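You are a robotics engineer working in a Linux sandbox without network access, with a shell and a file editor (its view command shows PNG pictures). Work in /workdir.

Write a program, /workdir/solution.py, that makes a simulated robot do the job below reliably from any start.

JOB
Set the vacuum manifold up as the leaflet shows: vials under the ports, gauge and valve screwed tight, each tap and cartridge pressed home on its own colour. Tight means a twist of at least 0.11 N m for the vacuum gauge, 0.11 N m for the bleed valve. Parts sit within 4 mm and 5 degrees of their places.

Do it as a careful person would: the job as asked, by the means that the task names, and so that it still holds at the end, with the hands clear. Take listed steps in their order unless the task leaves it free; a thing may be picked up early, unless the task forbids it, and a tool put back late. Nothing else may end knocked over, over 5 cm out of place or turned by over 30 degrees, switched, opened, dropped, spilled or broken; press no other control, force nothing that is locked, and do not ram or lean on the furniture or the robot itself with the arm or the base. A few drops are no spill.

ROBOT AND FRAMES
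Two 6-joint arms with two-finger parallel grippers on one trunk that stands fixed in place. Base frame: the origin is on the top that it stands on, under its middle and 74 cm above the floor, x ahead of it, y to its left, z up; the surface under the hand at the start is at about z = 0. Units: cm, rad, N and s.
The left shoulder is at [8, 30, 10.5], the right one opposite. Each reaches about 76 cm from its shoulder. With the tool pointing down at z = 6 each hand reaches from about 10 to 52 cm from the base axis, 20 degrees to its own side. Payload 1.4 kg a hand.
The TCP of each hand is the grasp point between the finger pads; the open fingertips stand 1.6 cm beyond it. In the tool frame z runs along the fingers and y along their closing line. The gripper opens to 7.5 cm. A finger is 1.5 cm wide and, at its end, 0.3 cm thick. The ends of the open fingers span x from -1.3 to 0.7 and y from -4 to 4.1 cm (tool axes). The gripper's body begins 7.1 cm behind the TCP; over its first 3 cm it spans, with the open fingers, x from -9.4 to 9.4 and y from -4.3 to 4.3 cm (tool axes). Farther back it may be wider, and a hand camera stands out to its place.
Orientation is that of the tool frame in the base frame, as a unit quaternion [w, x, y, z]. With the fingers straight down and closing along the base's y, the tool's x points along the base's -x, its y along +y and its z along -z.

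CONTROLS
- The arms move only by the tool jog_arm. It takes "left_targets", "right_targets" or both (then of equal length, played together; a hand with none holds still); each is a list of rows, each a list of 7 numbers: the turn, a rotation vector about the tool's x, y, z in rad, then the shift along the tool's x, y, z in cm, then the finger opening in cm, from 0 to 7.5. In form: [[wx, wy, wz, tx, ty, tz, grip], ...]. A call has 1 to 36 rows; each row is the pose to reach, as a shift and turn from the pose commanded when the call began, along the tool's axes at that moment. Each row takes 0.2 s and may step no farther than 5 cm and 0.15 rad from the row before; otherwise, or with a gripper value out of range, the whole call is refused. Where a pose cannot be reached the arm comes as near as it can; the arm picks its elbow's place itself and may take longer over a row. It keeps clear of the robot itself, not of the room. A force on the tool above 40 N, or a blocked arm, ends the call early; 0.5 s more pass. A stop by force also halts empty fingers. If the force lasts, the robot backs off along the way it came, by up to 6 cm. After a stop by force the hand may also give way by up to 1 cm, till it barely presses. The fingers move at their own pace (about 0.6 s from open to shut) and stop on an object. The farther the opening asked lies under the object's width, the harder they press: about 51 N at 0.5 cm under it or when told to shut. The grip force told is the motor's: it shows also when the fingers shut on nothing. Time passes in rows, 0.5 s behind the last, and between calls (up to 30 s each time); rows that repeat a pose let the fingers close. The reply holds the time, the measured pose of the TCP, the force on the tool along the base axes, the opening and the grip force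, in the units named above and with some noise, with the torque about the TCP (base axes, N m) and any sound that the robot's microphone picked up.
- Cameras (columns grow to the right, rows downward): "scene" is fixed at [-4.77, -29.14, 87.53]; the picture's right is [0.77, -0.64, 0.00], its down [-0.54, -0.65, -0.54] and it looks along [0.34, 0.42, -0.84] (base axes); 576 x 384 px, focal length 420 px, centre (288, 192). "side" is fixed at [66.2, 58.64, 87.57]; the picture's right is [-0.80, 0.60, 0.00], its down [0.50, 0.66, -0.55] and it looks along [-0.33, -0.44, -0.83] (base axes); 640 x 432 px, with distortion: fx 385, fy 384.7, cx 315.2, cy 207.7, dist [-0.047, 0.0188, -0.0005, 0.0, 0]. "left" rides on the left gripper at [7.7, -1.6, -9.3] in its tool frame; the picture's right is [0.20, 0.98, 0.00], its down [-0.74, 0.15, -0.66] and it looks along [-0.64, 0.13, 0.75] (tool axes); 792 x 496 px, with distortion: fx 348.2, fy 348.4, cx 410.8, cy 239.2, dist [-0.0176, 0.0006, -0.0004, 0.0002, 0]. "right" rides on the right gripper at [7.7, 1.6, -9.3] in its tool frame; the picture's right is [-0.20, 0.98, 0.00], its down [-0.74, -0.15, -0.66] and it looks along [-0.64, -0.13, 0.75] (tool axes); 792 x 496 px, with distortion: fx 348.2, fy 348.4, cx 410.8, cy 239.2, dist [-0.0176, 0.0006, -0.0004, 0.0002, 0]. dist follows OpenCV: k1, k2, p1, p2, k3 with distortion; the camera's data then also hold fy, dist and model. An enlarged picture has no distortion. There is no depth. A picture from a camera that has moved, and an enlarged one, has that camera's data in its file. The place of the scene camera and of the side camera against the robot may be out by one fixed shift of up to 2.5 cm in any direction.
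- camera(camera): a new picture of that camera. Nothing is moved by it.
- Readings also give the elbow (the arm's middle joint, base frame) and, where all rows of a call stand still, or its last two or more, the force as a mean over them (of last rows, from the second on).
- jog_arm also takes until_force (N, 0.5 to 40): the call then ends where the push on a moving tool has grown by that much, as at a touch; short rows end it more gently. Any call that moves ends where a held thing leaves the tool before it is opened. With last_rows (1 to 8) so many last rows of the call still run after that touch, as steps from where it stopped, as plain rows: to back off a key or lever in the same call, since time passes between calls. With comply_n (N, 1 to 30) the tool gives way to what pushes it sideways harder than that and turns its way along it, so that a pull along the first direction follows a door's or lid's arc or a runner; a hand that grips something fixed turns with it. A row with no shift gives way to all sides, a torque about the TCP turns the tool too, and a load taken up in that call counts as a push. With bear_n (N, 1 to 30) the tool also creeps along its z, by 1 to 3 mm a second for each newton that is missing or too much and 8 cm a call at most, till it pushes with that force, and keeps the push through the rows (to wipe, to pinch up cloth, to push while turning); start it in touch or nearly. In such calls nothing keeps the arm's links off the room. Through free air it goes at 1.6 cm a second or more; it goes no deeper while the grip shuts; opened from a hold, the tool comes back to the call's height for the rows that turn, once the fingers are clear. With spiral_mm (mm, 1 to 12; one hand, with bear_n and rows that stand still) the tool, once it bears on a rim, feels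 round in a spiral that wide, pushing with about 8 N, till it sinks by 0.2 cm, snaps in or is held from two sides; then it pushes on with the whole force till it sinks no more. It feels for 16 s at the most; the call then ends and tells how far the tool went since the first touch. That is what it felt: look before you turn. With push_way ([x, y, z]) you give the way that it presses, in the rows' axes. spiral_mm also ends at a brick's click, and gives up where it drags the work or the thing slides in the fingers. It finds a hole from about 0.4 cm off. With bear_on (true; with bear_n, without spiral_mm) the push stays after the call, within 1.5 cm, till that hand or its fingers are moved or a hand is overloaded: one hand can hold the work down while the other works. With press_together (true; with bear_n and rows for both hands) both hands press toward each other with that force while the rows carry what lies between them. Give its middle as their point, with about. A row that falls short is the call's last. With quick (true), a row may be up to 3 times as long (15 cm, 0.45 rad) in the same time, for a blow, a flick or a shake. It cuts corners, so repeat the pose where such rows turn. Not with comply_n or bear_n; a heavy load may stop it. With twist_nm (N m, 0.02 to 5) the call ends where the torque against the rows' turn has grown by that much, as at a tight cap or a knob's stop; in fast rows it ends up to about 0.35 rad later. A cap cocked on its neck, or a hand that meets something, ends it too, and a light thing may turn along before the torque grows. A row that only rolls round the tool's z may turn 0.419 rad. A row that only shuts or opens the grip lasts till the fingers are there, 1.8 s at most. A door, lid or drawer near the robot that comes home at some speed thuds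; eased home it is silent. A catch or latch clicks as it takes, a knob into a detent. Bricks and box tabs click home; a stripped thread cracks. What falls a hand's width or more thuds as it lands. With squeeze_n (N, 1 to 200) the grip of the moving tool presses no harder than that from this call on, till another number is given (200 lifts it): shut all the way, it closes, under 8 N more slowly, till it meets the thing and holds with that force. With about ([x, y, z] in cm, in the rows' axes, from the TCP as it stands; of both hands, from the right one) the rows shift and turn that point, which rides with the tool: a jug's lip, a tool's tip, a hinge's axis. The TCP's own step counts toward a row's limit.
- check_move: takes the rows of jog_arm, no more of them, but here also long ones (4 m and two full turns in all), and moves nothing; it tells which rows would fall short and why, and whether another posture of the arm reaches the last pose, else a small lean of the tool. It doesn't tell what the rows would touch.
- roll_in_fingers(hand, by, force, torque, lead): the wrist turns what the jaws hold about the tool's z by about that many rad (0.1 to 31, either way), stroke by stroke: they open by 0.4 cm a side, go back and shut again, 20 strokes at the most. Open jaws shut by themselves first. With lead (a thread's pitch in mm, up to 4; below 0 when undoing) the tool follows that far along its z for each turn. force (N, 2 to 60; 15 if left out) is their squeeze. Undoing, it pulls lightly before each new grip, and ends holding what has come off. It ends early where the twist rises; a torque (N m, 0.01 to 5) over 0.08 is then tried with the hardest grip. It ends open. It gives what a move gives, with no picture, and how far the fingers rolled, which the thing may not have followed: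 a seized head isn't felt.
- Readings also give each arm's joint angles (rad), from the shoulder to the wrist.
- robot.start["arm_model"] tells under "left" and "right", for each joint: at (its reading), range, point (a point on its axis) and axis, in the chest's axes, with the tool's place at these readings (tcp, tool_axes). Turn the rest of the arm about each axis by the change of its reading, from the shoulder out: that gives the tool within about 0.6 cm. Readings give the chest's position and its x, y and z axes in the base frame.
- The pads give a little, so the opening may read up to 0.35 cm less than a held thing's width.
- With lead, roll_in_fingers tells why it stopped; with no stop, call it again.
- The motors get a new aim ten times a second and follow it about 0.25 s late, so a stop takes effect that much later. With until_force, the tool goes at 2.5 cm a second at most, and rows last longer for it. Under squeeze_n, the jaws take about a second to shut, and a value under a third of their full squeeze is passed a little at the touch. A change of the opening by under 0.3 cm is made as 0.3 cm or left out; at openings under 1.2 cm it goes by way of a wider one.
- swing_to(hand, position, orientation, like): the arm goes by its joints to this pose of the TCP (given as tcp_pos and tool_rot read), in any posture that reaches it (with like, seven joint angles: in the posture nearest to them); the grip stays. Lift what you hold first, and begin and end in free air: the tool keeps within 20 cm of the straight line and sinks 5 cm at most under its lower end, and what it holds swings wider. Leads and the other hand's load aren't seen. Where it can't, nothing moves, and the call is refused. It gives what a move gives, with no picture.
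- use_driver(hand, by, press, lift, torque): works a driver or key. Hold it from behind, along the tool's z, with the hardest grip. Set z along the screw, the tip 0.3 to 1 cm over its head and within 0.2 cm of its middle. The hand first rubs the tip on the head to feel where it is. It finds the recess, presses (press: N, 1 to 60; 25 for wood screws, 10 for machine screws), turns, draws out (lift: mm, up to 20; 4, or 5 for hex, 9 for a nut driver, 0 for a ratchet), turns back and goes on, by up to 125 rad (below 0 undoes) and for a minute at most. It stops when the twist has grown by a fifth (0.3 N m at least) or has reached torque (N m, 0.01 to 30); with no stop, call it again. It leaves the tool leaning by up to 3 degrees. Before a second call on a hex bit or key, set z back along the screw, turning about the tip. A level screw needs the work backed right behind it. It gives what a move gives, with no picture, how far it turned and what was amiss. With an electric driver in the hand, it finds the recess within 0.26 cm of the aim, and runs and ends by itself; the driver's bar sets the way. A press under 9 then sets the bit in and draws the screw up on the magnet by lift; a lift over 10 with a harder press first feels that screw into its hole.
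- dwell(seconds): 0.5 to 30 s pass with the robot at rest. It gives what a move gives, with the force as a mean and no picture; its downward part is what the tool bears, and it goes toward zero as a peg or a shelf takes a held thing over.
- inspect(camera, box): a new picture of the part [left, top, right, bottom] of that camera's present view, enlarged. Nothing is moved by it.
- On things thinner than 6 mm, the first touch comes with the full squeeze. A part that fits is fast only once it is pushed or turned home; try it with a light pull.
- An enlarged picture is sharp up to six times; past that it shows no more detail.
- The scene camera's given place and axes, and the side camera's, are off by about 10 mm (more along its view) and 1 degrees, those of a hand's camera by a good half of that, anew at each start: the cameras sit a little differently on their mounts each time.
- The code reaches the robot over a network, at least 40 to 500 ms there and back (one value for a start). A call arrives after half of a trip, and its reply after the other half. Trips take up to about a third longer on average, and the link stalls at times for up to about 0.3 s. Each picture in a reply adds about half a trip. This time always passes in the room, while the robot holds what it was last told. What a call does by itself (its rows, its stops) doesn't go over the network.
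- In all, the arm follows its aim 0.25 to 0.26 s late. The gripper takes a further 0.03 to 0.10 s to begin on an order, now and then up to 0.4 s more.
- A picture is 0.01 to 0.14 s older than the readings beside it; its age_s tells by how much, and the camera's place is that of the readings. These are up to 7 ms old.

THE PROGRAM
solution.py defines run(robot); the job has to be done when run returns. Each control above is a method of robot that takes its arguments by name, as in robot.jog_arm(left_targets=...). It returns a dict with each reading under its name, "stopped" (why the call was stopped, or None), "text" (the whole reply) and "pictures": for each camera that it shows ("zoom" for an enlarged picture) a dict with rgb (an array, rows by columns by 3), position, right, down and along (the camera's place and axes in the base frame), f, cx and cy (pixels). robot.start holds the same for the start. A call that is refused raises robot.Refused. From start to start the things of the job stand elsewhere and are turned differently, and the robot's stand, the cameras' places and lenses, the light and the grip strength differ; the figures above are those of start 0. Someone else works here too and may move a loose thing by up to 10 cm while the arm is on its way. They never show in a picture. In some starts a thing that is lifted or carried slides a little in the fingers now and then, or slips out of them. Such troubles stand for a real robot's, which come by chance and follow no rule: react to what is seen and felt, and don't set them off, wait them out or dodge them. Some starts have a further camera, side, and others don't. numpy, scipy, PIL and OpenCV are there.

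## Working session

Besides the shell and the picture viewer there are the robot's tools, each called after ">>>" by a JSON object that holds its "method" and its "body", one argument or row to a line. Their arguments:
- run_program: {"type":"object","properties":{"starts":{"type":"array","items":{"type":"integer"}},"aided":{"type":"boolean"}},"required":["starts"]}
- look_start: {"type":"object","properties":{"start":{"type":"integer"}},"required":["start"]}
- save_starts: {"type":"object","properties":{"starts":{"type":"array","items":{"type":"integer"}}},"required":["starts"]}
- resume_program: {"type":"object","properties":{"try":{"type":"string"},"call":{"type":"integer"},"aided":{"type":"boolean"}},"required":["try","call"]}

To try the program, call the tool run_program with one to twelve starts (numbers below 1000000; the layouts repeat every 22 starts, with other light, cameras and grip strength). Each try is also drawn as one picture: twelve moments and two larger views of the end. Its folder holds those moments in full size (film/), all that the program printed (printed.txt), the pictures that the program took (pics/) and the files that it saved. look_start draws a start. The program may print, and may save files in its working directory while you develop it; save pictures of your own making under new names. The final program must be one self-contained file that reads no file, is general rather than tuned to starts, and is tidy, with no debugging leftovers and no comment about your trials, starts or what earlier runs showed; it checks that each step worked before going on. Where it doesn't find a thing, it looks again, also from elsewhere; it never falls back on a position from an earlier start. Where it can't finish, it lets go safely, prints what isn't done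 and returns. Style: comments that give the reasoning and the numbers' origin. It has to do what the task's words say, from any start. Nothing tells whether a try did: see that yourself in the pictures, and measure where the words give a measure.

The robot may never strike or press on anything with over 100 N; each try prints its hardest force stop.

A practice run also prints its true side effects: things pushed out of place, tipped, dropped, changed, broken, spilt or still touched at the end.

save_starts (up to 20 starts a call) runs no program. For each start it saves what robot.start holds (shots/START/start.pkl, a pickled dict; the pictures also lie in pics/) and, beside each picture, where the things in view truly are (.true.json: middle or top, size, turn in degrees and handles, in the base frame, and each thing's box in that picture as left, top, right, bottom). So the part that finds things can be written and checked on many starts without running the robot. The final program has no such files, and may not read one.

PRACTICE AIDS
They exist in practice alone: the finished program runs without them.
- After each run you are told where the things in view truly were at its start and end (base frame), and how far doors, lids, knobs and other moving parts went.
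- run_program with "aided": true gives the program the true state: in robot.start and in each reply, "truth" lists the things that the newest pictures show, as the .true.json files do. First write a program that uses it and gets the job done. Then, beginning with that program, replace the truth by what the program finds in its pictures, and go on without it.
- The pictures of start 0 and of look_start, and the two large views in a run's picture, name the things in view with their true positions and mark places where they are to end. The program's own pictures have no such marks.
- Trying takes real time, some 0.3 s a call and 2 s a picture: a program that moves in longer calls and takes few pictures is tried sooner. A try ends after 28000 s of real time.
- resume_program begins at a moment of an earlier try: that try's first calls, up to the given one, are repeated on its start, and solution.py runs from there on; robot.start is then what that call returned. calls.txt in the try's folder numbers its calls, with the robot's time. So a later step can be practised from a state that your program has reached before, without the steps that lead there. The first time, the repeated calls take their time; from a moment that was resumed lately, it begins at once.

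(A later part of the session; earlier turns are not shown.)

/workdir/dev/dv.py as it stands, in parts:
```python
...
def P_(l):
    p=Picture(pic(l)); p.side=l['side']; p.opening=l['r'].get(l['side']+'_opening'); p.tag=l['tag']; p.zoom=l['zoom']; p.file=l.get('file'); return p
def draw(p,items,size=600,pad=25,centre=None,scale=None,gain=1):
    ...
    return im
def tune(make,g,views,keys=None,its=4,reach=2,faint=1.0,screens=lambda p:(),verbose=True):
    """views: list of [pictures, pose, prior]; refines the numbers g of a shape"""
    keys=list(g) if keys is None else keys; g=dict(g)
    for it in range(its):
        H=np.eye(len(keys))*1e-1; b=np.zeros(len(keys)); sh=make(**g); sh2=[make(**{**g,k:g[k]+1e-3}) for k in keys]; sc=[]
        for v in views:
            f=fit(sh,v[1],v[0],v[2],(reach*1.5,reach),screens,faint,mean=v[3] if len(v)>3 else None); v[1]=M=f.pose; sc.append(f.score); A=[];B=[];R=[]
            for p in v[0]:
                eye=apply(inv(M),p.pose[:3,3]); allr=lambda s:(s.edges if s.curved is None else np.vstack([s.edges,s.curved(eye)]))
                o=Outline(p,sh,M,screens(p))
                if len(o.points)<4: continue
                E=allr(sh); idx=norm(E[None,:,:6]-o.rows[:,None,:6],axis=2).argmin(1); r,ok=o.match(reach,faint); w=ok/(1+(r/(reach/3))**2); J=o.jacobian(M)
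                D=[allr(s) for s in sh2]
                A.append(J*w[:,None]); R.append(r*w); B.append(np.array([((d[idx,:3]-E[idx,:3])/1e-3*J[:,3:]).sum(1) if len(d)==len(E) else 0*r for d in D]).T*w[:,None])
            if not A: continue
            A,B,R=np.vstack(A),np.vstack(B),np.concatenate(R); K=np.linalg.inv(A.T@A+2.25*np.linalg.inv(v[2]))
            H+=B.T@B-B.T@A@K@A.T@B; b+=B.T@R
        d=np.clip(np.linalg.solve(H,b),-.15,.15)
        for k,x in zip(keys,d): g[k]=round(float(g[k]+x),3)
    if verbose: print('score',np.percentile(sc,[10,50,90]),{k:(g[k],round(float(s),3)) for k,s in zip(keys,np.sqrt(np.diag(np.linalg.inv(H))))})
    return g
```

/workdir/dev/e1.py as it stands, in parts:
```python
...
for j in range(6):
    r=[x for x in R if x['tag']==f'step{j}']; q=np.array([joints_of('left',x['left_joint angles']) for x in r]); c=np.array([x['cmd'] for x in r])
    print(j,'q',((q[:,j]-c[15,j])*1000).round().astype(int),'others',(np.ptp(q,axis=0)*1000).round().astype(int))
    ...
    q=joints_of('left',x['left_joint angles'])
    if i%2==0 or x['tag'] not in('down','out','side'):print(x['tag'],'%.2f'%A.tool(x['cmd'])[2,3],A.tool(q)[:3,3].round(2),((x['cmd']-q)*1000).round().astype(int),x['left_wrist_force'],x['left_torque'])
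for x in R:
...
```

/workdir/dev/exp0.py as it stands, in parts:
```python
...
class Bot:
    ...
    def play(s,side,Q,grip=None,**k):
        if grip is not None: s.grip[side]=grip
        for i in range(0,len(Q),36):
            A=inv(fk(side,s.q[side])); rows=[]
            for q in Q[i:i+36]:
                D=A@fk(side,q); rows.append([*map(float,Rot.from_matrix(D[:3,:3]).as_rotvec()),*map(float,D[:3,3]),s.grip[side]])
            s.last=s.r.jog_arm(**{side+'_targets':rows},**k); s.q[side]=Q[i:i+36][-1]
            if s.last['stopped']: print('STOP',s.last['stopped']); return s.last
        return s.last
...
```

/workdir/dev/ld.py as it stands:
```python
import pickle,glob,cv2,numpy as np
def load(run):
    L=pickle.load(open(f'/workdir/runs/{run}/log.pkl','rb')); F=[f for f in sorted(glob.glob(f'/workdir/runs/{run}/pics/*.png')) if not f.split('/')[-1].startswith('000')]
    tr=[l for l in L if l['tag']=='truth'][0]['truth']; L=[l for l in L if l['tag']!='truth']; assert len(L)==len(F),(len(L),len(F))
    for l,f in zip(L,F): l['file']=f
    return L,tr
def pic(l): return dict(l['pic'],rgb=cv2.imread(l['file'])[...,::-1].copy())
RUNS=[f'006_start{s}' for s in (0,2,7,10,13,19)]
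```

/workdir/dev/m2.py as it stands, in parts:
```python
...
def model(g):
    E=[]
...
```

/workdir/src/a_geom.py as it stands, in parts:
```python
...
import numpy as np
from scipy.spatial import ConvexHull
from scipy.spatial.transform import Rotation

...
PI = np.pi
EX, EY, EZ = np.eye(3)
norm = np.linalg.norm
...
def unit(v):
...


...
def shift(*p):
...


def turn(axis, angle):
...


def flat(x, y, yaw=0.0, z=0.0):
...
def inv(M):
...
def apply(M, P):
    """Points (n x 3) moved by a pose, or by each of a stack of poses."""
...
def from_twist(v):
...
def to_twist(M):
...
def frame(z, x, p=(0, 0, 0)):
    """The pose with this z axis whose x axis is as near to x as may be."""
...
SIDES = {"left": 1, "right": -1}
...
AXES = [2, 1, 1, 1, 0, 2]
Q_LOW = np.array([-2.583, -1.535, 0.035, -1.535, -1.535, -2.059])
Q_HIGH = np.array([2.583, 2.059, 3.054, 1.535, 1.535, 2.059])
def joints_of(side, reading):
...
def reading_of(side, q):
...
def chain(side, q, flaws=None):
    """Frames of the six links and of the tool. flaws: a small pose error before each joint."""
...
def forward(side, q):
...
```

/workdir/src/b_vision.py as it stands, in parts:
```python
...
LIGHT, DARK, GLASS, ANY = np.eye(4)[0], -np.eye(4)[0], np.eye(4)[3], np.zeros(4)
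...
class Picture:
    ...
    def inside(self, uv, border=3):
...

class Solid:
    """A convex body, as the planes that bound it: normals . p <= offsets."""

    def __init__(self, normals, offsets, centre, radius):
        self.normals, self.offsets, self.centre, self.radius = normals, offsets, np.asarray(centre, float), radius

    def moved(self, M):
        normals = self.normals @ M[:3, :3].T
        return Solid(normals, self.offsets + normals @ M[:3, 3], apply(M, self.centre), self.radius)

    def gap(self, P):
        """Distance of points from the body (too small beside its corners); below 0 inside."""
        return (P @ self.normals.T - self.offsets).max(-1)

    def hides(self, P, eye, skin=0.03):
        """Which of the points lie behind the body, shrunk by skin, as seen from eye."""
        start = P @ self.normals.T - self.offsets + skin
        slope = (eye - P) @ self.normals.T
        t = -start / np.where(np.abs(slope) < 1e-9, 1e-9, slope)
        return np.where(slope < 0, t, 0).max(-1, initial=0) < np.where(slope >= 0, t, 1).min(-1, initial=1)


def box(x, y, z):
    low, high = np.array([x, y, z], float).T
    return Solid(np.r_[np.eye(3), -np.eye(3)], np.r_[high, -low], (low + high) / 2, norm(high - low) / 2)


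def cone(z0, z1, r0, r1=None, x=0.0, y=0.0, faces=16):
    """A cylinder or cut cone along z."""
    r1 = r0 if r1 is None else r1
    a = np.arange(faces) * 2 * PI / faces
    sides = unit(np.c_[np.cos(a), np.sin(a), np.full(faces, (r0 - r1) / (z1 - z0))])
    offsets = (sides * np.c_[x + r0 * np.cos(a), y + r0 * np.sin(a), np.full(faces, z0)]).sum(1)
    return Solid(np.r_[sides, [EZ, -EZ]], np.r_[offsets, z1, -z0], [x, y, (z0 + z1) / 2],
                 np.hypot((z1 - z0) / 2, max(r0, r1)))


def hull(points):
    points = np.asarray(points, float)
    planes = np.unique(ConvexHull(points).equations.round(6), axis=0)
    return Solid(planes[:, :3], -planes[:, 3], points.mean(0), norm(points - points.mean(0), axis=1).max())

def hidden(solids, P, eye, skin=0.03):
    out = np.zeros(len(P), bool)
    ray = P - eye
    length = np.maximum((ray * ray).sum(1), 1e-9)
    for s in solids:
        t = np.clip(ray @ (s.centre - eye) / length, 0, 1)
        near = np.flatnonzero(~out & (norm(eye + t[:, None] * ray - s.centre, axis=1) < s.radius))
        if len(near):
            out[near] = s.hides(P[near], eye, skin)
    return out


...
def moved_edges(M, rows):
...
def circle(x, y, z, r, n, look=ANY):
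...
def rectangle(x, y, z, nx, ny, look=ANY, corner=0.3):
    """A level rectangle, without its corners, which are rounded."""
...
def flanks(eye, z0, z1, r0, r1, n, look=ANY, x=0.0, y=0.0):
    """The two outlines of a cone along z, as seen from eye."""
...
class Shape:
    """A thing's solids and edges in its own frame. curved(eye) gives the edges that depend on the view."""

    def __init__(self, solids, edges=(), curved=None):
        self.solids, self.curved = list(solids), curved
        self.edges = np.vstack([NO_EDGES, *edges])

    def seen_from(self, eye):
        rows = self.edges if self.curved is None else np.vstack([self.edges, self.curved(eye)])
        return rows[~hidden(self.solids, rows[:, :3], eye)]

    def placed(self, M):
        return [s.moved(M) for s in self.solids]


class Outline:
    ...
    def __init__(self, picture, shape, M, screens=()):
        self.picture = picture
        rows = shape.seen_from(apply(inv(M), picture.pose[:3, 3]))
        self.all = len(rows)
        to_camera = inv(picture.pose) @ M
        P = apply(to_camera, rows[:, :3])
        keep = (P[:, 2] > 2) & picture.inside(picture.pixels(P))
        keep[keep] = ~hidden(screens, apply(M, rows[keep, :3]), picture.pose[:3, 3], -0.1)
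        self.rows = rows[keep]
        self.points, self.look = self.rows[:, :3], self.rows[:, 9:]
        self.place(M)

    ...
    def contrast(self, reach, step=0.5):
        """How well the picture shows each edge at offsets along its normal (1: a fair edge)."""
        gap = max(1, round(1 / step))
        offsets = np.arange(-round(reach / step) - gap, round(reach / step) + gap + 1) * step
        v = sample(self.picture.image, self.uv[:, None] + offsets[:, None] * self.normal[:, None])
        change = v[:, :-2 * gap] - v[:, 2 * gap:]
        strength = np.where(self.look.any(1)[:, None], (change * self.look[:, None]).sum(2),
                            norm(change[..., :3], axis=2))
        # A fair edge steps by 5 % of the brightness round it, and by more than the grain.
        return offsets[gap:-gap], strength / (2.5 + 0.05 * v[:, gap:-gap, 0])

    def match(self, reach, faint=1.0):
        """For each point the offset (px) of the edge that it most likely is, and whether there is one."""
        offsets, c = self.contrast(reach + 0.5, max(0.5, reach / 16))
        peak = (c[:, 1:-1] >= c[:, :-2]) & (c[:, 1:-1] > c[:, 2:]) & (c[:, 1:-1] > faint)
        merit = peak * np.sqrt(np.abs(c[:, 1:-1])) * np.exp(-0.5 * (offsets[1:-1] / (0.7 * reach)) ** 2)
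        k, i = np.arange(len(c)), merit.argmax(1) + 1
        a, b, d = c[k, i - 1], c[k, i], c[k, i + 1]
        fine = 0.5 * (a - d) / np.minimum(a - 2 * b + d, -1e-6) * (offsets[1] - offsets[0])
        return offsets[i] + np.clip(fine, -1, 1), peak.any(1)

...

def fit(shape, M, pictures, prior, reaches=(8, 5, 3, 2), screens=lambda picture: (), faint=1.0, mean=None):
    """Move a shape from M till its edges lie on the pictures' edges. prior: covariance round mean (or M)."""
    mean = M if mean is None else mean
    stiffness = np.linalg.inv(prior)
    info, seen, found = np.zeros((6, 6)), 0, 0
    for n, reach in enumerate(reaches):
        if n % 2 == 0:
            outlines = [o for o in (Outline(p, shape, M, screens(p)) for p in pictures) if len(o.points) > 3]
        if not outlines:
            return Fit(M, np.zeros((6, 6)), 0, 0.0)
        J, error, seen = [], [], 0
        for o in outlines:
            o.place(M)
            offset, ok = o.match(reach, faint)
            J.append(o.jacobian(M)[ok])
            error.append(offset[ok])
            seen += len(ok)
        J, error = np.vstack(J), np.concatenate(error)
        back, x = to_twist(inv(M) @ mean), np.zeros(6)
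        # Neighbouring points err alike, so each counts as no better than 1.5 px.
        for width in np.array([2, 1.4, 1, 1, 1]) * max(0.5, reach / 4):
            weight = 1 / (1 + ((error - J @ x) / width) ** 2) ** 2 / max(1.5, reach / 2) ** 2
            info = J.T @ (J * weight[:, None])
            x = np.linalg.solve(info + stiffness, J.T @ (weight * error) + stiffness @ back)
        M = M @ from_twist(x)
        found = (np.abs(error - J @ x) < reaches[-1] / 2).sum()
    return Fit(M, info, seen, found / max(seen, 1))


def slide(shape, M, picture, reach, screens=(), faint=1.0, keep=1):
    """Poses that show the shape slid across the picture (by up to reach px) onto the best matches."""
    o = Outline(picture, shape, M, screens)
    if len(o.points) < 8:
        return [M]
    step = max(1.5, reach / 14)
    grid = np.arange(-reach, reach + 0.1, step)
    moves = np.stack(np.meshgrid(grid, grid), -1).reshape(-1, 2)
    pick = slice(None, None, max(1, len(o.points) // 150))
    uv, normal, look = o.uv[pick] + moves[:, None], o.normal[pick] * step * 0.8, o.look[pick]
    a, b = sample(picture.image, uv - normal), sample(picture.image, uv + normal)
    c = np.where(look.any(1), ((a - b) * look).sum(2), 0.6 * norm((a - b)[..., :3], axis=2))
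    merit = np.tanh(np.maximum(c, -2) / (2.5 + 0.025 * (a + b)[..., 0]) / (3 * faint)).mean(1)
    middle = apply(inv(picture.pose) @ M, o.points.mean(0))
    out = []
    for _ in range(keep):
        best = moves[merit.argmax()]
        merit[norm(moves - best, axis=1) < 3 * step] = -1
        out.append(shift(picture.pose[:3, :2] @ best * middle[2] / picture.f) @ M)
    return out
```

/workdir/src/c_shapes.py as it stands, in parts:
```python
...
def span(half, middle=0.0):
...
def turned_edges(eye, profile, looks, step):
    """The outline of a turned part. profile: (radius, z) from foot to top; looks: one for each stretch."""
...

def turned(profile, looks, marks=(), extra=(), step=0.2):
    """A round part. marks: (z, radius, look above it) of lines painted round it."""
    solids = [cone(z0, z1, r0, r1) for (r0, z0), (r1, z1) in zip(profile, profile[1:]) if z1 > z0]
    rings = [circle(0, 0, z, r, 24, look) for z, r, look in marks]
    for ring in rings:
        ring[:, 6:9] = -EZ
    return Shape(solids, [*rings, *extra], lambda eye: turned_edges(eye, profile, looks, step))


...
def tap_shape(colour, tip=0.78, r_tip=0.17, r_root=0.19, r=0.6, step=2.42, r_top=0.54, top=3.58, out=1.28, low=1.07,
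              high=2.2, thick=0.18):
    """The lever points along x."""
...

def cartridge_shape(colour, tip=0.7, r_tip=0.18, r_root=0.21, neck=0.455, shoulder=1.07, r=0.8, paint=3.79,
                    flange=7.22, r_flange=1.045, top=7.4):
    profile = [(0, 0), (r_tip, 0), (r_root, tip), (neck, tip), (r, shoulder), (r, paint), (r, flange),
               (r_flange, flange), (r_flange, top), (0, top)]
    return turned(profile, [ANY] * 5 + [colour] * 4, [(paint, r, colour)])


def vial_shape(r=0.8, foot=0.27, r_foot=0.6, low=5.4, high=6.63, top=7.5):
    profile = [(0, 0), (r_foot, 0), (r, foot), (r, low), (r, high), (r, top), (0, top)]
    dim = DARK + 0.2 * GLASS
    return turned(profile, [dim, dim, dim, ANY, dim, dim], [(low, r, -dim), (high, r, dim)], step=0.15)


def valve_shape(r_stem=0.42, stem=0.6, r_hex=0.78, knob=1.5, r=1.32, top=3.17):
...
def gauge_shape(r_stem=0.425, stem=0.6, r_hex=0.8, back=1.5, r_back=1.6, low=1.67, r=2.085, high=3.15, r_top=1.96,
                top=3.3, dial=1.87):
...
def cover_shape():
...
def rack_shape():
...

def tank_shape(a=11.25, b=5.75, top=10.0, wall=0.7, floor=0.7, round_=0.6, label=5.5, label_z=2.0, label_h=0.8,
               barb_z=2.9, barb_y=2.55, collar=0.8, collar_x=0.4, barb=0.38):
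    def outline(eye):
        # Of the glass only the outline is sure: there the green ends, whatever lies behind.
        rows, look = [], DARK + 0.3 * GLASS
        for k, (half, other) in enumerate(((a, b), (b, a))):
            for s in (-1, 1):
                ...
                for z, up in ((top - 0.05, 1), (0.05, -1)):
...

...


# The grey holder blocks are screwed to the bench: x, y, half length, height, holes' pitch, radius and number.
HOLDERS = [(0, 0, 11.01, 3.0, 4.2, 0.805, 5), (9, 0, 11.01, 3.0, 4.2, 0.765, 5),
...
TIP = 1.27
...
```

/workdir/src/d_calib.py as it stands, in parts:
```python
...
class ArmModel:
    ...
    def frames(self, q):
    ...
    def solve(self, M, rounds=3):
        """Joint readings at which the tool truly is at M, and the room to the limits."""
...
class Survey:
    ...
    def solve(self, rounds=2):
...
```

View /workdir/v/a.png

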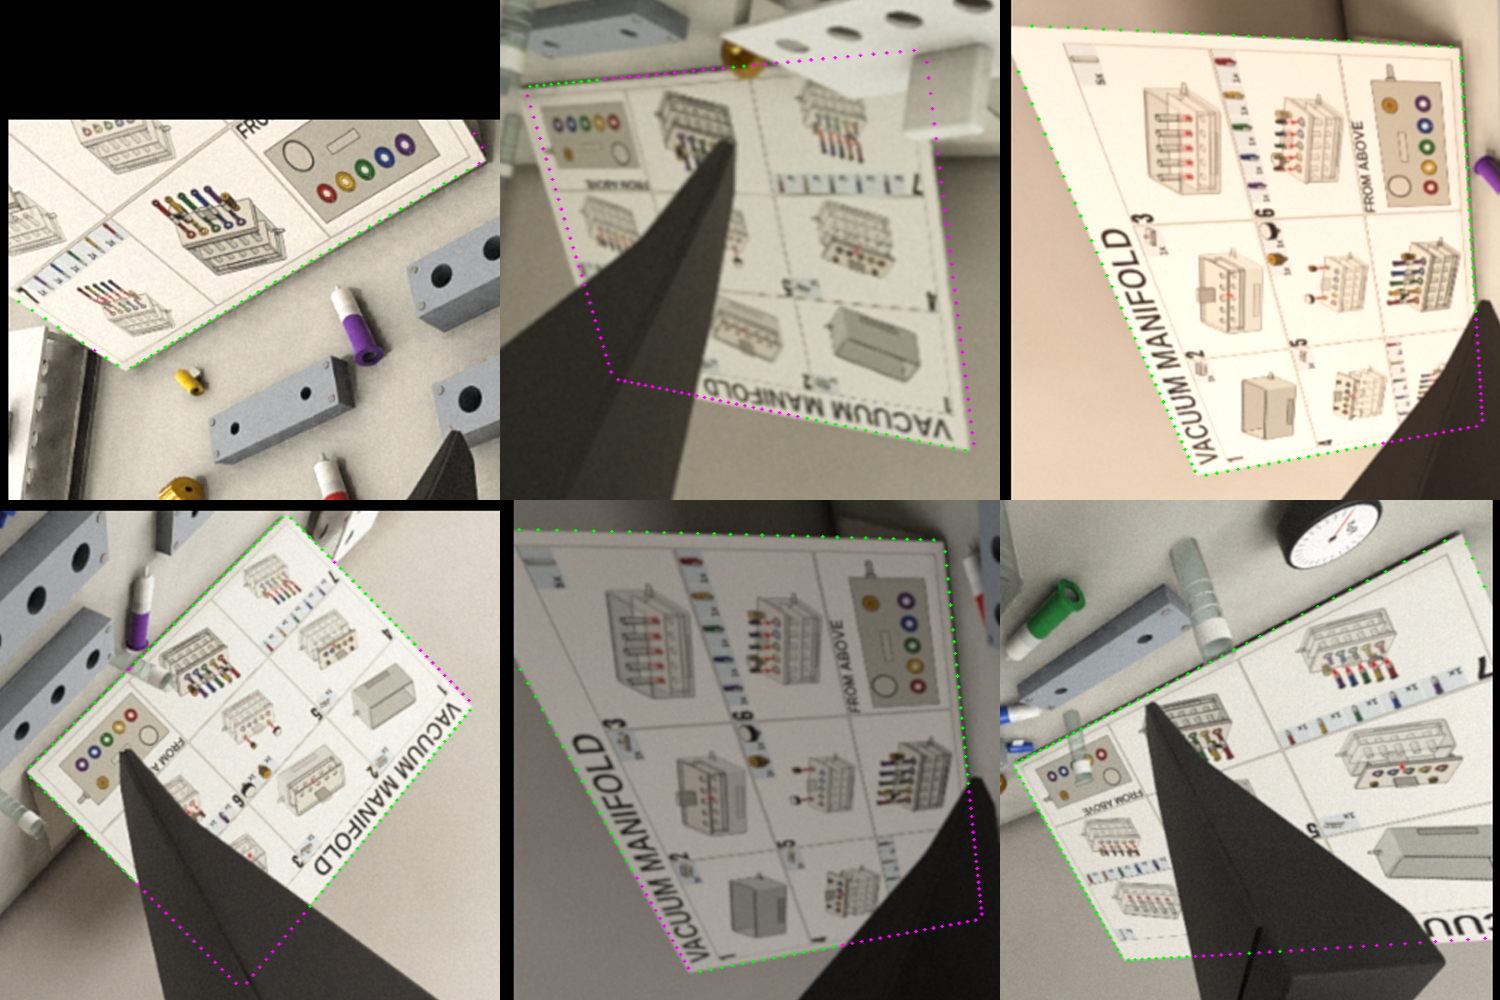

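View /workdir/shots/2/pics/000_side.png

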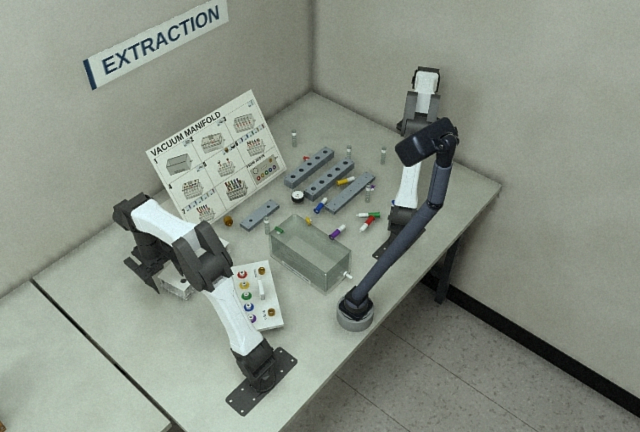

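```bash
cd /workdir/src; python3 - <<'E'
s=open('b_vision.py').read()
a=s.index('class Solid:'); b=s.index('def hidden(')
s=s[:a]+'''class Solid:
    """A box, or a cone along z, round the origin of M. planes: rows (normal, offset) that bound it there."""

    def __init__(self, M, half, planes, is_round):
        self.M, self.half, self.planes, self.is_round = M, np.asarray(half, float), planes, is_round
        self.centre, self.radius = M[:3, 3], norm(self.half[is_round:])
        self.normals = planes[:, :3] @ M[:3, :3].T
        self.offsets = planes[:, 3] + self.normals @ self.centre
        self.extent = np.minimum(np.abs(M[:3, :3]) @ self.half, self.radius)

    def moved(self, M):
        return Solid(M @ self.M, self.half, self.planes, self.is_round)

    def gap(self, P):
        """Distance of points from the body (a cone counts with its wide end); below 0 inside."""
        d = np.abs((P - self.centre) @ self.M[:3, :3])
        if self.is_round:
            d = np.stack([np.hypot(d[..., 0], d[..., 1]), d[..., 2]], -1)
        d = d - self.half[self.is_round:]
        return norm(np.maximum(d, 0), axis=-1) + np.minimum(d.max(-1), 0)

    def hides(self, P, eye, skin=0.03):
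        """Which of the points lie behind the body, shrunk by skin, as seen from eye."""
        start = P @ self.normals.T - self.offsets + skin
        slope = (eye - P) @ self.normals.T
        t = -start / np.where(np.abs(slope) < 1e-9, 1e-9, slope)
        return np.where(slope < 0, t, 0).max(-1, initial=0) < np.where(slope >= 0, t, 1).min(-1, initial=1)


def box(x, y, z):
    low, high = np.array([x, y, z], float).T
    half = (high - low) / 2
    return Solid(shift(low + half), half, np.c_[np.r_[np.eye(3), -np.eye(3)], np.r_[half, half]], 0)


def cone(z0, z1, r0, r1=None, x=0.0, y=0.0):
    r1 = r0 if r1 is None else r1
    a, r, h = np.arange(16) * PI / 8, max(r0, r1), (z1 - z0) / 2
    sides = unit(np.c_[np.cos(a), np.sin(a), np.full(16, (r0 - r1) / (2 * h))])
    planes = np.c_[np.r_[sides, [EZ, -EZ]], np.r_[np.full(16, sides[0, 0] * (r0 + r1) / 2), h, h]]
    return Solid(shift(x, y, z0 + h), [r, r, h], planes, 1)


def rod(a, b, radius):
    return cone(0, norm(b - a), radius).moved(frame(b - a, [0.3, 0.5, 0.1], a))


'''+s[b:]
s=s.replace('''    """A thing's solids and edges in its own frame. curved(eye) gives the edges that depend on the view."""

    def __init__(self, solids, edges=(), curved=None):
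        self.solids, self.curved = list(solids), curved
''','''    """A thing's solids and edges in its own frame. curved(eye) gives the edges that depend on the view;
    faint is the least contrast that counts as an edge."""

    def __init__(self, solids, edges=(), curved=None, faint=1.0, clear=False):
        self.solids, self.curved, self.faint, self.clear = list(solids), curved, faint, clear
''')
s=s.replace("return rows[~hidden(self.solids, rows[:, :3], eye)]","return rows if self.clear else rows[~hidden(self.solids, rows[:, :3], eye)]")
s=s.replace("        self.picture = picture\n        rows = shape","        self.picture, self.faint = picture, shape.faint\n        rows = shape")
s=s.replace("strength / (2.5 + 0.05 * v[:, gap:-gap, 0])","strength / (2.5 + 0.05 * v[:, gap:-gap, 0]) / self.faint")
s=s.replace("def match(self, reach, faint=1.0)","def match(self, reach)").replace("(c[:, 1:-1] > faint)","(c[:, 1:-1] > 1)")
s=s.replace("screens=lambda picture: (), faint=1.0, mean=None","screens=lambda picture: (), mean=None").replace("o.match(reach, faint)","o.match(reach)")
s=s.replace("screens=(), faint=1.0, keep=1","screens=(), keep=1").replace("(3 * faint)","(3 * shape.faint)")
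open('b_vision.py','w').write(s)
s=open('a_geom.py').read().replace('from scipy.spatial import ConvexHull\n','')
s+='''

def jacobian(side, q, point=(0, 0, 0)):
    """Turn (rad) of the tool and shift (cm) of a point on it, along the base axes, for a radian of each joint."""
    F = chain(side, q)
    axes = np.array([M[:3, axis] for M, axis in zip(F, AXES)])
    return np.vstack([axes.T, np.cross(axes, apply(F[-1], point) - [M[:3, 3] for M in F[:6]]).T])
'''
open('a_geom.py','w').write(s)
s=open('../dev/dv.py').read().replace(",screens,faint,mean",",screens,mean").replace("o.match(reach,faint)","o.match(reach)").replace("reach=2,faint=1.0,","reach=2,"); open('../dev/dv.py','w').write(s)

s=open('c_shapes.py').read()
a=s.index('def tank_shape'); b=s.index('# The grey holder')
s=s[:a]+'''TANK_HALF, TANK_TOP, TANK_WALL, TANK_FLOOR = (11.22, 5.72), 10.0, 0.7, 0.7


def tank_shape():
    """The hose barb points along x and the label is on the side toward -y."""
    a, b = TANK_HALF
    to_barb = frame(EX, EZ, [a, 2.5, 2.9])
    barb = [(0, 0), (0.78, 0), (0.78, 0.5), (0.4, 0.5), (0.4, 2.6), (0, 2.6)]

    def outline(eye):
        # Of the glass only the outline is sure: within it all is a little darker and greener.
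        rows, look = [], DARK + 0.3 * GLASS
        for k, (half, other) in enumerate(((a, b), (b, a))):
            for s in (-1, 1):
                out, along = s * np.eye(3)[k], np.eye(3)[1 - k] * (other - 1)
                for z, up in ((TANK_TOP - 0.1, 1), (0.05, -1)):
                    if (eye @ out > half) != ((eye[2] - z) * up > 0):
                        middle = out * (half - 0.05) + z * EZ
                        rows.append(line(middle - along, middle + along, 60 if k else 30, out + up * EZ, look))
        for s, t in ((1, 1), (1, -1), (-1, 1), (-1, -1)):
            sides = flanks(eye, 0.7, TANK_TOP - 0.7, 0.6, 0.6, 24, look, s * (a - 0.6), t * (b - 0.6))
            rows.append(sides[(sides[:, 6] * s > 0) & (sides[:, 7] * t > 0)])
        hose = turned_edges(apply(inv(to_barb), eye), barb, [ANY] * 5, 0.25)
        return np.vstack(rows + [moved_edges(to_barb, hose)])

    label = moved_edges(frame(-EY, EX, [0, -b, 1.97]), rectangle(span(5.52), span(0.72), 0, 24, 5, corner=0.1))
    walls = [box(span(TANK_WALL / 2, s * (a - TANK_WALL / 2)), span(b), (0, TANK_TOP)) for s in (-1, 1)]
    walls += [box(span(a), span(TANK_WALL / 2, s * (b - TANK_WALL / 2)), (0, TANK_TOP)) for s in (-1, 1)]
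    return Shape(walls + [cone(0, 2.6, 0.78).moved(to_barb)], [label], outline, faint=0.35, clear=True)


def leaflet_shape():
    """A card of 42 x 30 cm on a stand. It faces along -x and leans back by 30 degrees."""
    card = turn(EY, 0.52) @ frame(-EX, -EY)
    solids = [box(span(21.2), (0, 30.4), (-0.5, 0)).moved(card), box((6, 20), span(21.2), (0, 9))]
    return Shape(solids, [moved_edges(card, rectangle(span(21.18), (0.2, 30.4), 0, 40, 30, LIGHT))], clear=True)


'''+s[b:]
s=s.replace('def turned(profile, looks, marks=(), extra=(), step=0.2):','def turned(profile, looks, marks=(), extra=(), step=0.2, faint=1.0):').replace('lambda eye: turned_edges(eye, profile, looks, step))','lambda eye: turned_edges(eye, profile, looks, step), faint)').replace('(high, r, dim)], step=0.15)','(high, r, dim)], step=0.15, faint=0.6)')
s=s.replace('def cartridge_shape(colour, tip=0.7,','def cartridge_shape(colour, tip=0.75,')
open('c_shapes.py','w').write(s)
E
cat > e_world.py <<'E'
from d_calib import *  #dev


# ======================================================================================
# The things on the bench, the hand as a cloud of balls, and the room between them
# ======================================================================================

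class Thing:
    """Something on the bench. pose is None while it is not known where it is."""

    def __init__(self, name, shape, kind=None, colour=None):
        self.name, self.shape, self.kind, self.colour = name, shape, kind or name, colour
        self.holder = self.grip = None      # the arm that has it, and the tool's pose in the thing's frame
        self.pose = None

    @property
    def pose(self):
        return self._pose

    @pose.setter
    def pose(self, M):
        self._pose, self.solids = M, [] if M is None else self.shape.placed(M)

    @functools.cached_property
    def balls(self):
        """Balls (x, y, z, radius) that fill its solids, or for a plate line its rim."""
        out = []
        for s in self.shape.solids:
            r = s.half[0] if s.is_round else 0.3
            steps = [np.linspace(-1, 1, 1 + int(2 * max(h - r, 0) / max(r, 0.5 if s.is_round else 1) + 0.99))
                     * max(h - r, 0) for h in s.half]
            P = np.stack(np.meshgrid(*steps), -1).reshape(-1, 3)
            P = P[s.is_round | (np.abs(P[:, :2]) > s.half[:2] - r - 0.01).any(1)]
            if s.is_round and s.half[2] < 0.6 * r:      # a disc: a ring of small balls
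                P, r = circle(0, 0, 0, r - s.half[2], 12)[:, :3], s.half[2]
            out.append(np.c_[apply(s.M, P), np.full(len(P), r)])
        return np.vstack(out)


# A finger's outline, measured in the hand's own pictures: z, its edge toward -x, and its thickness there.
# The other edge is straight, at x = 0.74, and the pad is flat.
FINGER = np.array([[-6.7, -9.4, 2.4], [-5.5, -9.4, 2.4], [-3.7, -5.0, 1.6], [-1.5, -2.8, 0.7], [0.1, -1.35, 0.42],
                   [1.07, -0.54, 0.27], [TIP, -0.3, 0.25]])
FINGER_BACK = 0.74


def finger_balls():
    """One finger, with its pad in the plane y = 0."""
    out, z = [], TIP - 0.125
    while z > -6:
        edge, thick = (np.interp(z, FINGER[:, 0], FINGER[:, k]) for k in (1, 2))
        r = thick / 2
        count = 2 + int((FINGER_BACK - edge - thick) / max(thick, 0.4))
        out += [(x, r, z, r) for x in np.linspace(edge + r, FINGER_BACK - r, count)]
        if r > 0.25:        # the balls round the edges off: put the edges back
            out += [(edge + 0.1, 0.1, z, 0.1), (FINGER_BACK - 0.1, thick - 0.1, z, 0.1), (FINGER_BACK - 0.1, 0.1, z, 0.1)]
        z -= 0.3 + 0.3 * thick
    return np.array(out)


FINGER_BALLS = finger_balls()


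@functools.lru_cache(maxsize=64)
def hand_balls(side, opening):
    """Fingers, rail, motor and camera. What is far from the fingertips is made fatter, as it errs more."""
    y = -2.0 * SIDES[side]
    rail = [(x, v, -7.9, 1.5) for x in np.linspace(-8.5, -0.3, 6) for v in np.linspace(-3.2, 3.2, 5)]
    motor = [(-4.4, 0, z, 3.6) for z in (-11.5, -14, -16.6)] + [(-8.3, v, -10, 1.8) for v in (-1.5, 1.5)]
    camera = [(x, y + v, z, 1.6) for x, z in ((8.6, -10.5), (9.7, -11.5), (8.6, -12.2)) for v in (-1.1, 1.1)]
    stalk = [(x, y * x / 9, -12, 2.0) for x in (0.5, 3, 5.5)]
    fingers = [(FINGER_BALLS + [0, opening / 2, 0, 0]) * [1, s, 1, 1] for s in (-1, 1)]
    balls = np.vstack([*fingers, rail, motor, camera, stalk])
    balls[:, 3] += 0.03 * np.maximum(-1.5 - balls[:, 2], 0)
    return balls


@functools.lru_cache(maxsize=64)
def hand_solids(opening):
    """What of the hand hides things from a camera."""
    out = [box((-9.6, 0.8), span(4), (-9, -6.7)), cone(-20, -9, 3.2, x=-4.4)]
    for z0, z1 in ((0.5, TIP), (-0.3, 0.5), (-1.5, -0.3), (-2.6, -1.5), (-3.8, -2.6), (-6.7, -3.8)):
        edge, thick = (np.interp(z0, FINGER[:, 0], FINGER[:, k]) for k in (1, 2))
        out += [box((edge, FINGER_BACK), span(thick / 2, s * (opening + thick) / 2), (z0, z1)) for s in (-1, 1)]
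    return out


def room_between(solids, P, radii, cap):
    """The least gap, up to cap, between the solids and each set of balls (P: sets x balls x 3)."""
    least = np.full(P.shape[:2], float(cap)).ravel()
    points, reach = P.reshape(-1, 3), np.tile(radii, len(P))
    low, high = (points - reach[:, None] - cap).T.copy(), (points + reach[:, None] + cap).T.copy()
    first, last = low.min(1, initial=np.inf), high.max(1, initial=-np.inf)
    for s in solids:
        a, b = s.centre - s.extent, s.centre + s.extent
        if (a < last).all() and (b > first).all():
            near = np.flatnonzero((low[2] < b[2]) & (low[1] < b[1]) & (high[1] > a[1]))
            near = near[(low[0, near] < b[0]) & (high[0, near] > a[0]) & (high[2, near] > a[2])]
            if len(near):
                least[near] = np.minimum(least[near], s.gap(points[near]) - reach[near])
    return least.reshape(P.shape[:2]).min(1)


LINK_RADIUS = 4.6


def furniture():
    """The bench, the arms' feet and plates, and the scene camera's stand, as the side camera shows them."""
    out = [box((-60, 150), (-150, 150), (-20, 0)), cone(0, 7, 6.5), rod(np.array([0, 0, 5.0]), np.array([-6, -6, 60]), 5)]
    for s in SIDES.values():
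        out += [box((1, 10.8), span(10.5, 30 * s), (0, 1)), cone(0, 14, 5.2, x=6, y=30 * s)]
    return out


class World:
    def __init__(self):
        self.things, self.arms, self.fixed = {}, {}, furniture()

    def add(self, thing):
        self.things[thing.name] = thing
        return thing

    def solids(self, but=()):
        return [s for t in self.things.values() if t not in but and t.holder is None for s in t.solids]

    def screens(self, picture, but=()):
        """All that can hide a thing in this picture. Glass hides nothing."""
        return picture.robot + [s for t in self.things.values() if t not in but and t.holder is None
                                and t.kind not in ("tank", "vial") for s in t.solids]

    def room(self, arm, Q, opening, cap=1.0, but=(), load=None):
        """The least gap round the arm in each of the postures Q. load: balls that it carries (tool frame)."""
        F = arm.model.frames(Q)
        balls = hand_balls(arm.side, round(float(opening), 1))
        balls = balls if load is None else np.vstack([balls, load])
        P = apply(F[-1], balls[:, :3])
        shoulder, elbow, wrist, hand = (F[k][:, None, :3, 3] for k in (1, 2, 3, 4))
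        t = np.linspace(0, 1, 7)[:, None]
        links = np.concatenate([shoulder + t[3:] * (elbow - shoulder), elbow + t[1:] * (wrist - elbow), hand], 1)
        others = [s for other in self.arms.values() if other is not arm for s in other.solids(1.5)]
        gap = room_between(self.fixed + others + self.solids(but), np.concatenate([P, links], 1),
                           np.r_[balls[:, 3], np.full(links.shape[1], LINK_RADIUS)], cap)
        # The hand, and above all its camera, can also meet its own arm.
        big = balls[:, 3] > 1
        for a, b, size in ((shoulder, elbow, LINK_RADIUS), (elbow, wrist, LINK_RADIUS - 1)):
            along = np.clip(((P[:, big] - a) * (b - a)).sum(2) / ((b - a) ** 2).sum(2), 0, 1)
            own = norm(P[:, big] - a - along[..., None] * (b - a), axis=2) - balls[big, 3] - size
            gap = np.minimum(gap, np.where(own.min(1) < 0, own.min(1), cap))
        return gap
E
cat > f_arm.py <<'E'
from e_world import *  #dev


# ======================================================================================
# Moving a soft arm with friction to a fraction of a millimetre
# ======================================================================================

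# Measured on the arms, joint by joint.
STIFFNESS = np.array([80, 80, 80, 10, 10, 10.0])                        # N m for each rad that a joint lags
FRICTION = np.array([0.008, 0.018, 0.015, 0.016, 0.014, 0.012])         # rad by which a moving joint trails
PLAY = np.array([0.0039, 0.001, 0.0004, 0.0012, 0.0015, 0.0021])        # rad by which a link trails its motor
JUMP = np.array([0.002, 0.008, 0.008, 0.002, 0.002, 0.003])             # less than this cannot be set right


class Trouble(Exception):
    """A step did not go as planned. The job looks again and tries anew."""


class Arm:
    """q: the joints' angles less their play. aim: the joints of the pose that was last commanded."""

    def __init__(self, robot, model):
        self.robot, self.model, self.side = robot, model, model.side
        self.bias, self.way = np.zeros(6), np.zeros(6)
        self.read = self.aim = joints_of(self.side, robot.start[self.side + "_joint angles"])
        self.grip, self.adrift, self.load = 7.5, True, None
        self.take(robot.start)

    def take(self, reply):
        read = joints_of(self.side, reply[self.side + "_joint angles"])
        pull = (self.aim - self.bias - read) / FRICTION
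        moved = read - self.read
        self.way = np.where((np.abs(pull) > 0.6) & (np.abs(moved) > 2 * PLAY), np.sign(pull),
                            np.clip(self.way + moved / PLAY, -1, 1))
        self.read, self.q = read, read - PLAY * self.way
        self.opening = reply[self.side + "_opening"]
        self.force = np.array(reply[self.side + "_wrist_force"])
        self.reply = reply

    @property
    def tool(self):
        return self.model.tool(self.q)

    def solids(self, margin=0.0):
        F = self.model.frames(self.q)
        out = [rod(F[k][:3, 3], F[k + 1][:3, 3], LINK_RADIUS + margin) for k in (1, 2, 3)]
        out += [cone(-LINK_RADIUS - margin, LINK_RADIUS + margin, LINK_RADIUS + margin).moved(F[k]) for k in (2, 3, 4)]
        if margin:
            return out + [box((-9.6 - margin, 11 + margin), span(6 + margin), (-17, TIP + margin)).moved(F[-1])]
        return out + [s.moved(F[-1]) for s in hand_solids(round(self.opening, 1)) + [box((0, 10.6), span(3.6), (-13, -9.7))]]

    def anchor(self, q=None):
        """Rows count from the commanded pose, which is not told after a stop. A swing sets it anew."""
        q = self.read if q is None else q
        M = forward(self.side, q)
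        reply = self.robot.swing_to(hand=self.side, position=M[:3, 3].tolist(), like=reading_of(self.side, q),
                                    orientation=np.roll(Rotation.from_matrix(M[:3, :3]).as_quat(), 1).tolist())
        self.aim, self.bias = q, np.zeros(6)
        self.take(reply)
        self.adrift = np.abs(self.read - q).max() > 0.08

    def send(self, aims, **options):
        """Command these joint angles, one row each, with more rows between them where a step is too long."""
        aims = np.vstack([self.aim, aims])
        while True:
            poses = forward(self.side, aims)
            steps = to_twist(inv(poses[:-1]) @ poses[1:])
            long = np.flatnonzero((norm(steps[:, :3], axis=1) > 0.135) | (norm(steps[:, 3:], axis=1) > 4.8))
            if not len(long):
                break
            aims = np.insert(aims, long + 1, (aims[long] + aims[long + 1]) / 2, 0)
        at = 0
        while at < len(aims) - 1:
            rows = to_twist(inv(poses[at]) @ poses[at:at + 37])
            fits = norm(np.diff(rows[:, :3], axis=0), axis=1) < 0.149      # far round, rotation vectors part faster
            rows = rows[1:1 + (len(fits) if fits.all() else fits.argmin())]
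            reply = self.robot.jog_arm(**{self.side + "_targets": np.c_[rows, np.full(len(rows), self.grip)].tolist()},
                                       **options)
            at += len(rows)
            self.aim = aims[at]
            self.take(reply)
            if reply["stopped"]:
                self.aim, self.adrift = self.read + self.bias, True
                raise Trouble(f"the {self.side} arm stopped: {reply['stopped']}")

    def follow(self, Q, free=True):
        """Lead the joints through the angles Q. Each is led by as much as its friction makes it trail."""
        lead = FRICTION + PLAY
        way, last, aims = np.clip((self.aim - self.bias - self.q) / lead, -1, 1), self.q, []
        start = self.q
        for q in Q:
            way, last = np.clip(way + (q - last) / (JUMP / 2), -1, 1), q
            aims.append(q + self.bias + lead * way)
        self.send(aims)
        if free:        # what a joint that has moved falls short now is sag: allow for it from here on
            sure = (np.abs(self.q - start) > 0.02) & (np.abs(way) > 0.99)
            self.bias = self.bias + np.where(sure, np.clip(Q[-1] - self.q, -0.03, 0.03) * 0.6, 0)

    def line(self, M, step=0.5):
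        """Joint angles along the straight line from the tool's pose to M."""
        move = to_twist(inv(self.tool) @ M)
        count = int(max(norm(move[3:]) / step, norm(move[:3]) / (0.08 * step))) + 1
        Q, room = self.model.solve(self.tool @ from_twist(np.outer(np.arange(1, count + 1) / count, move)))
        if room[-1] < -0.01:
            raise Trouble(f"the {self.side} arm cannot reach there")
        return np.clip(Q, Q_LOW, Q_HIGH)

    def move(self, M, step=0.5, free=True):
        self.follow(self.line(M, step), free)

    def settle(self, M, point, within=0.04, tries=5):
        """Bring a point on the tool to where it is at the tool pose M, above all sideways.
        Shoulder and elbow jump rather than creep, so the other joints make up their small errors."""
        weights = np.array([40, 40, 40, 30, 30, 8.0])
        for _ in range(tries):
            error = np.r_[to_twist(M @ inv(self.tool))[:3], apply(M, point) - apply(self.tool, point)]
            if norm(error[3:5]) < within and abs(error[5]) < 4 * within and norm(error[:3]) < 0.025:
                break
            J = jacobian(self.side, self.q, point)
            free = np.abs(np.linalg.lstsq(J, error, rcond=1e-4)[0]) > JUMP * [0, 1, 1, 0, 0, 0]
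            step = np.zeros(6)
            step[free] = np.linalg.lstsq(np.vstack([J[:, free] * weights[:, None], 10 * np.eye(free.sum())]),
                                         np.r_[error * weights, np.zeros(free.sum())], rcond=None)[0]
            before, lead = self.q, FRICTION + PLAY
            moving = np.abs(step) > JUMP / 4
            self.send([np.where(moving, before + step + self.bias + lead * np.sign(step), self.aim)] * 2)
            self.bias = self.bias + np.where(moving, np.clip(before + step - self.q, -0.004, 0.004) * 0.6, 0)
        return apply(M, point) - apply(self.tool, point)

    def push(self, force, point, rows=4):
        """Press with a force (N, base axes) at a point on the tool, which is in touch. Each joint is
        wound up by its own torque, so no part of the push goes sideways."""
        torque = jacobian(self.side, self.q, point)[3:].T @ force / 100
        aim = self.q + self.bias + torque / STIFFNESS + np.clip(torque / STIFFNESS / 0.01, -1, 1) * FRICTION * 0.5
        self.send(np.vstack([self.aim + np.outer(np.arange(1, rows + 1) / rows, aim - self.aim), aim]))

    def relax(self, rows=3):
        self.send(self.aim + np.outer(np.arange(1, rows + 1) / rows, self.q + self.bias - self.aim))

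    def set_grip(self, opening, squeeze=None):
        self.grip = float(np.clip(opening, 0, 7.5))
        self.send([self.aim] * 2, **({} if squeeze is None else {"squeeze_n": squeeze}))
E
python3 -c "
from f_arm import *
print(len(FINGER_BALLS),len(hand_balls('left',2.0)))
for sh in (tap_shape(ANY),cartridge_shape(ANY),vial_shape(),gauge_shape(),valve_shape(),rack_shape(),cover_shape()): print(len(Thing('a',sh).balls),end=' ')
"
```

```text
91 226Traceback (most recent call last):
  File "<string>", line 4, in <module>
    for sh in (tap_shape(ANY),cartridge_shape(ANY),vial_shape(),gauge_shape(),valve_shape(),rack_shape(),cover_shape()): print(len(Thing('a',sh).balls),end=' ')
                                                                                                                                   ^^^^^^^^^^^^^^^^^^^
    val = self.func(instance)
  File "/workdir/src/e_world.py", line 33, in balls
    P = P[s.is_round | (np.abs(P[:, :2]) > s.half[:2] - r - 0.01).any(1)]
        ~^^^^^^^^^^^^^^^^^^^^^^^^^^^^^^^^^^^^^^^^^^^^^^^^^^^^^^^^^^^^^^^^
IndexError: index 1 is out of bounds for axis 0 with size 1
```

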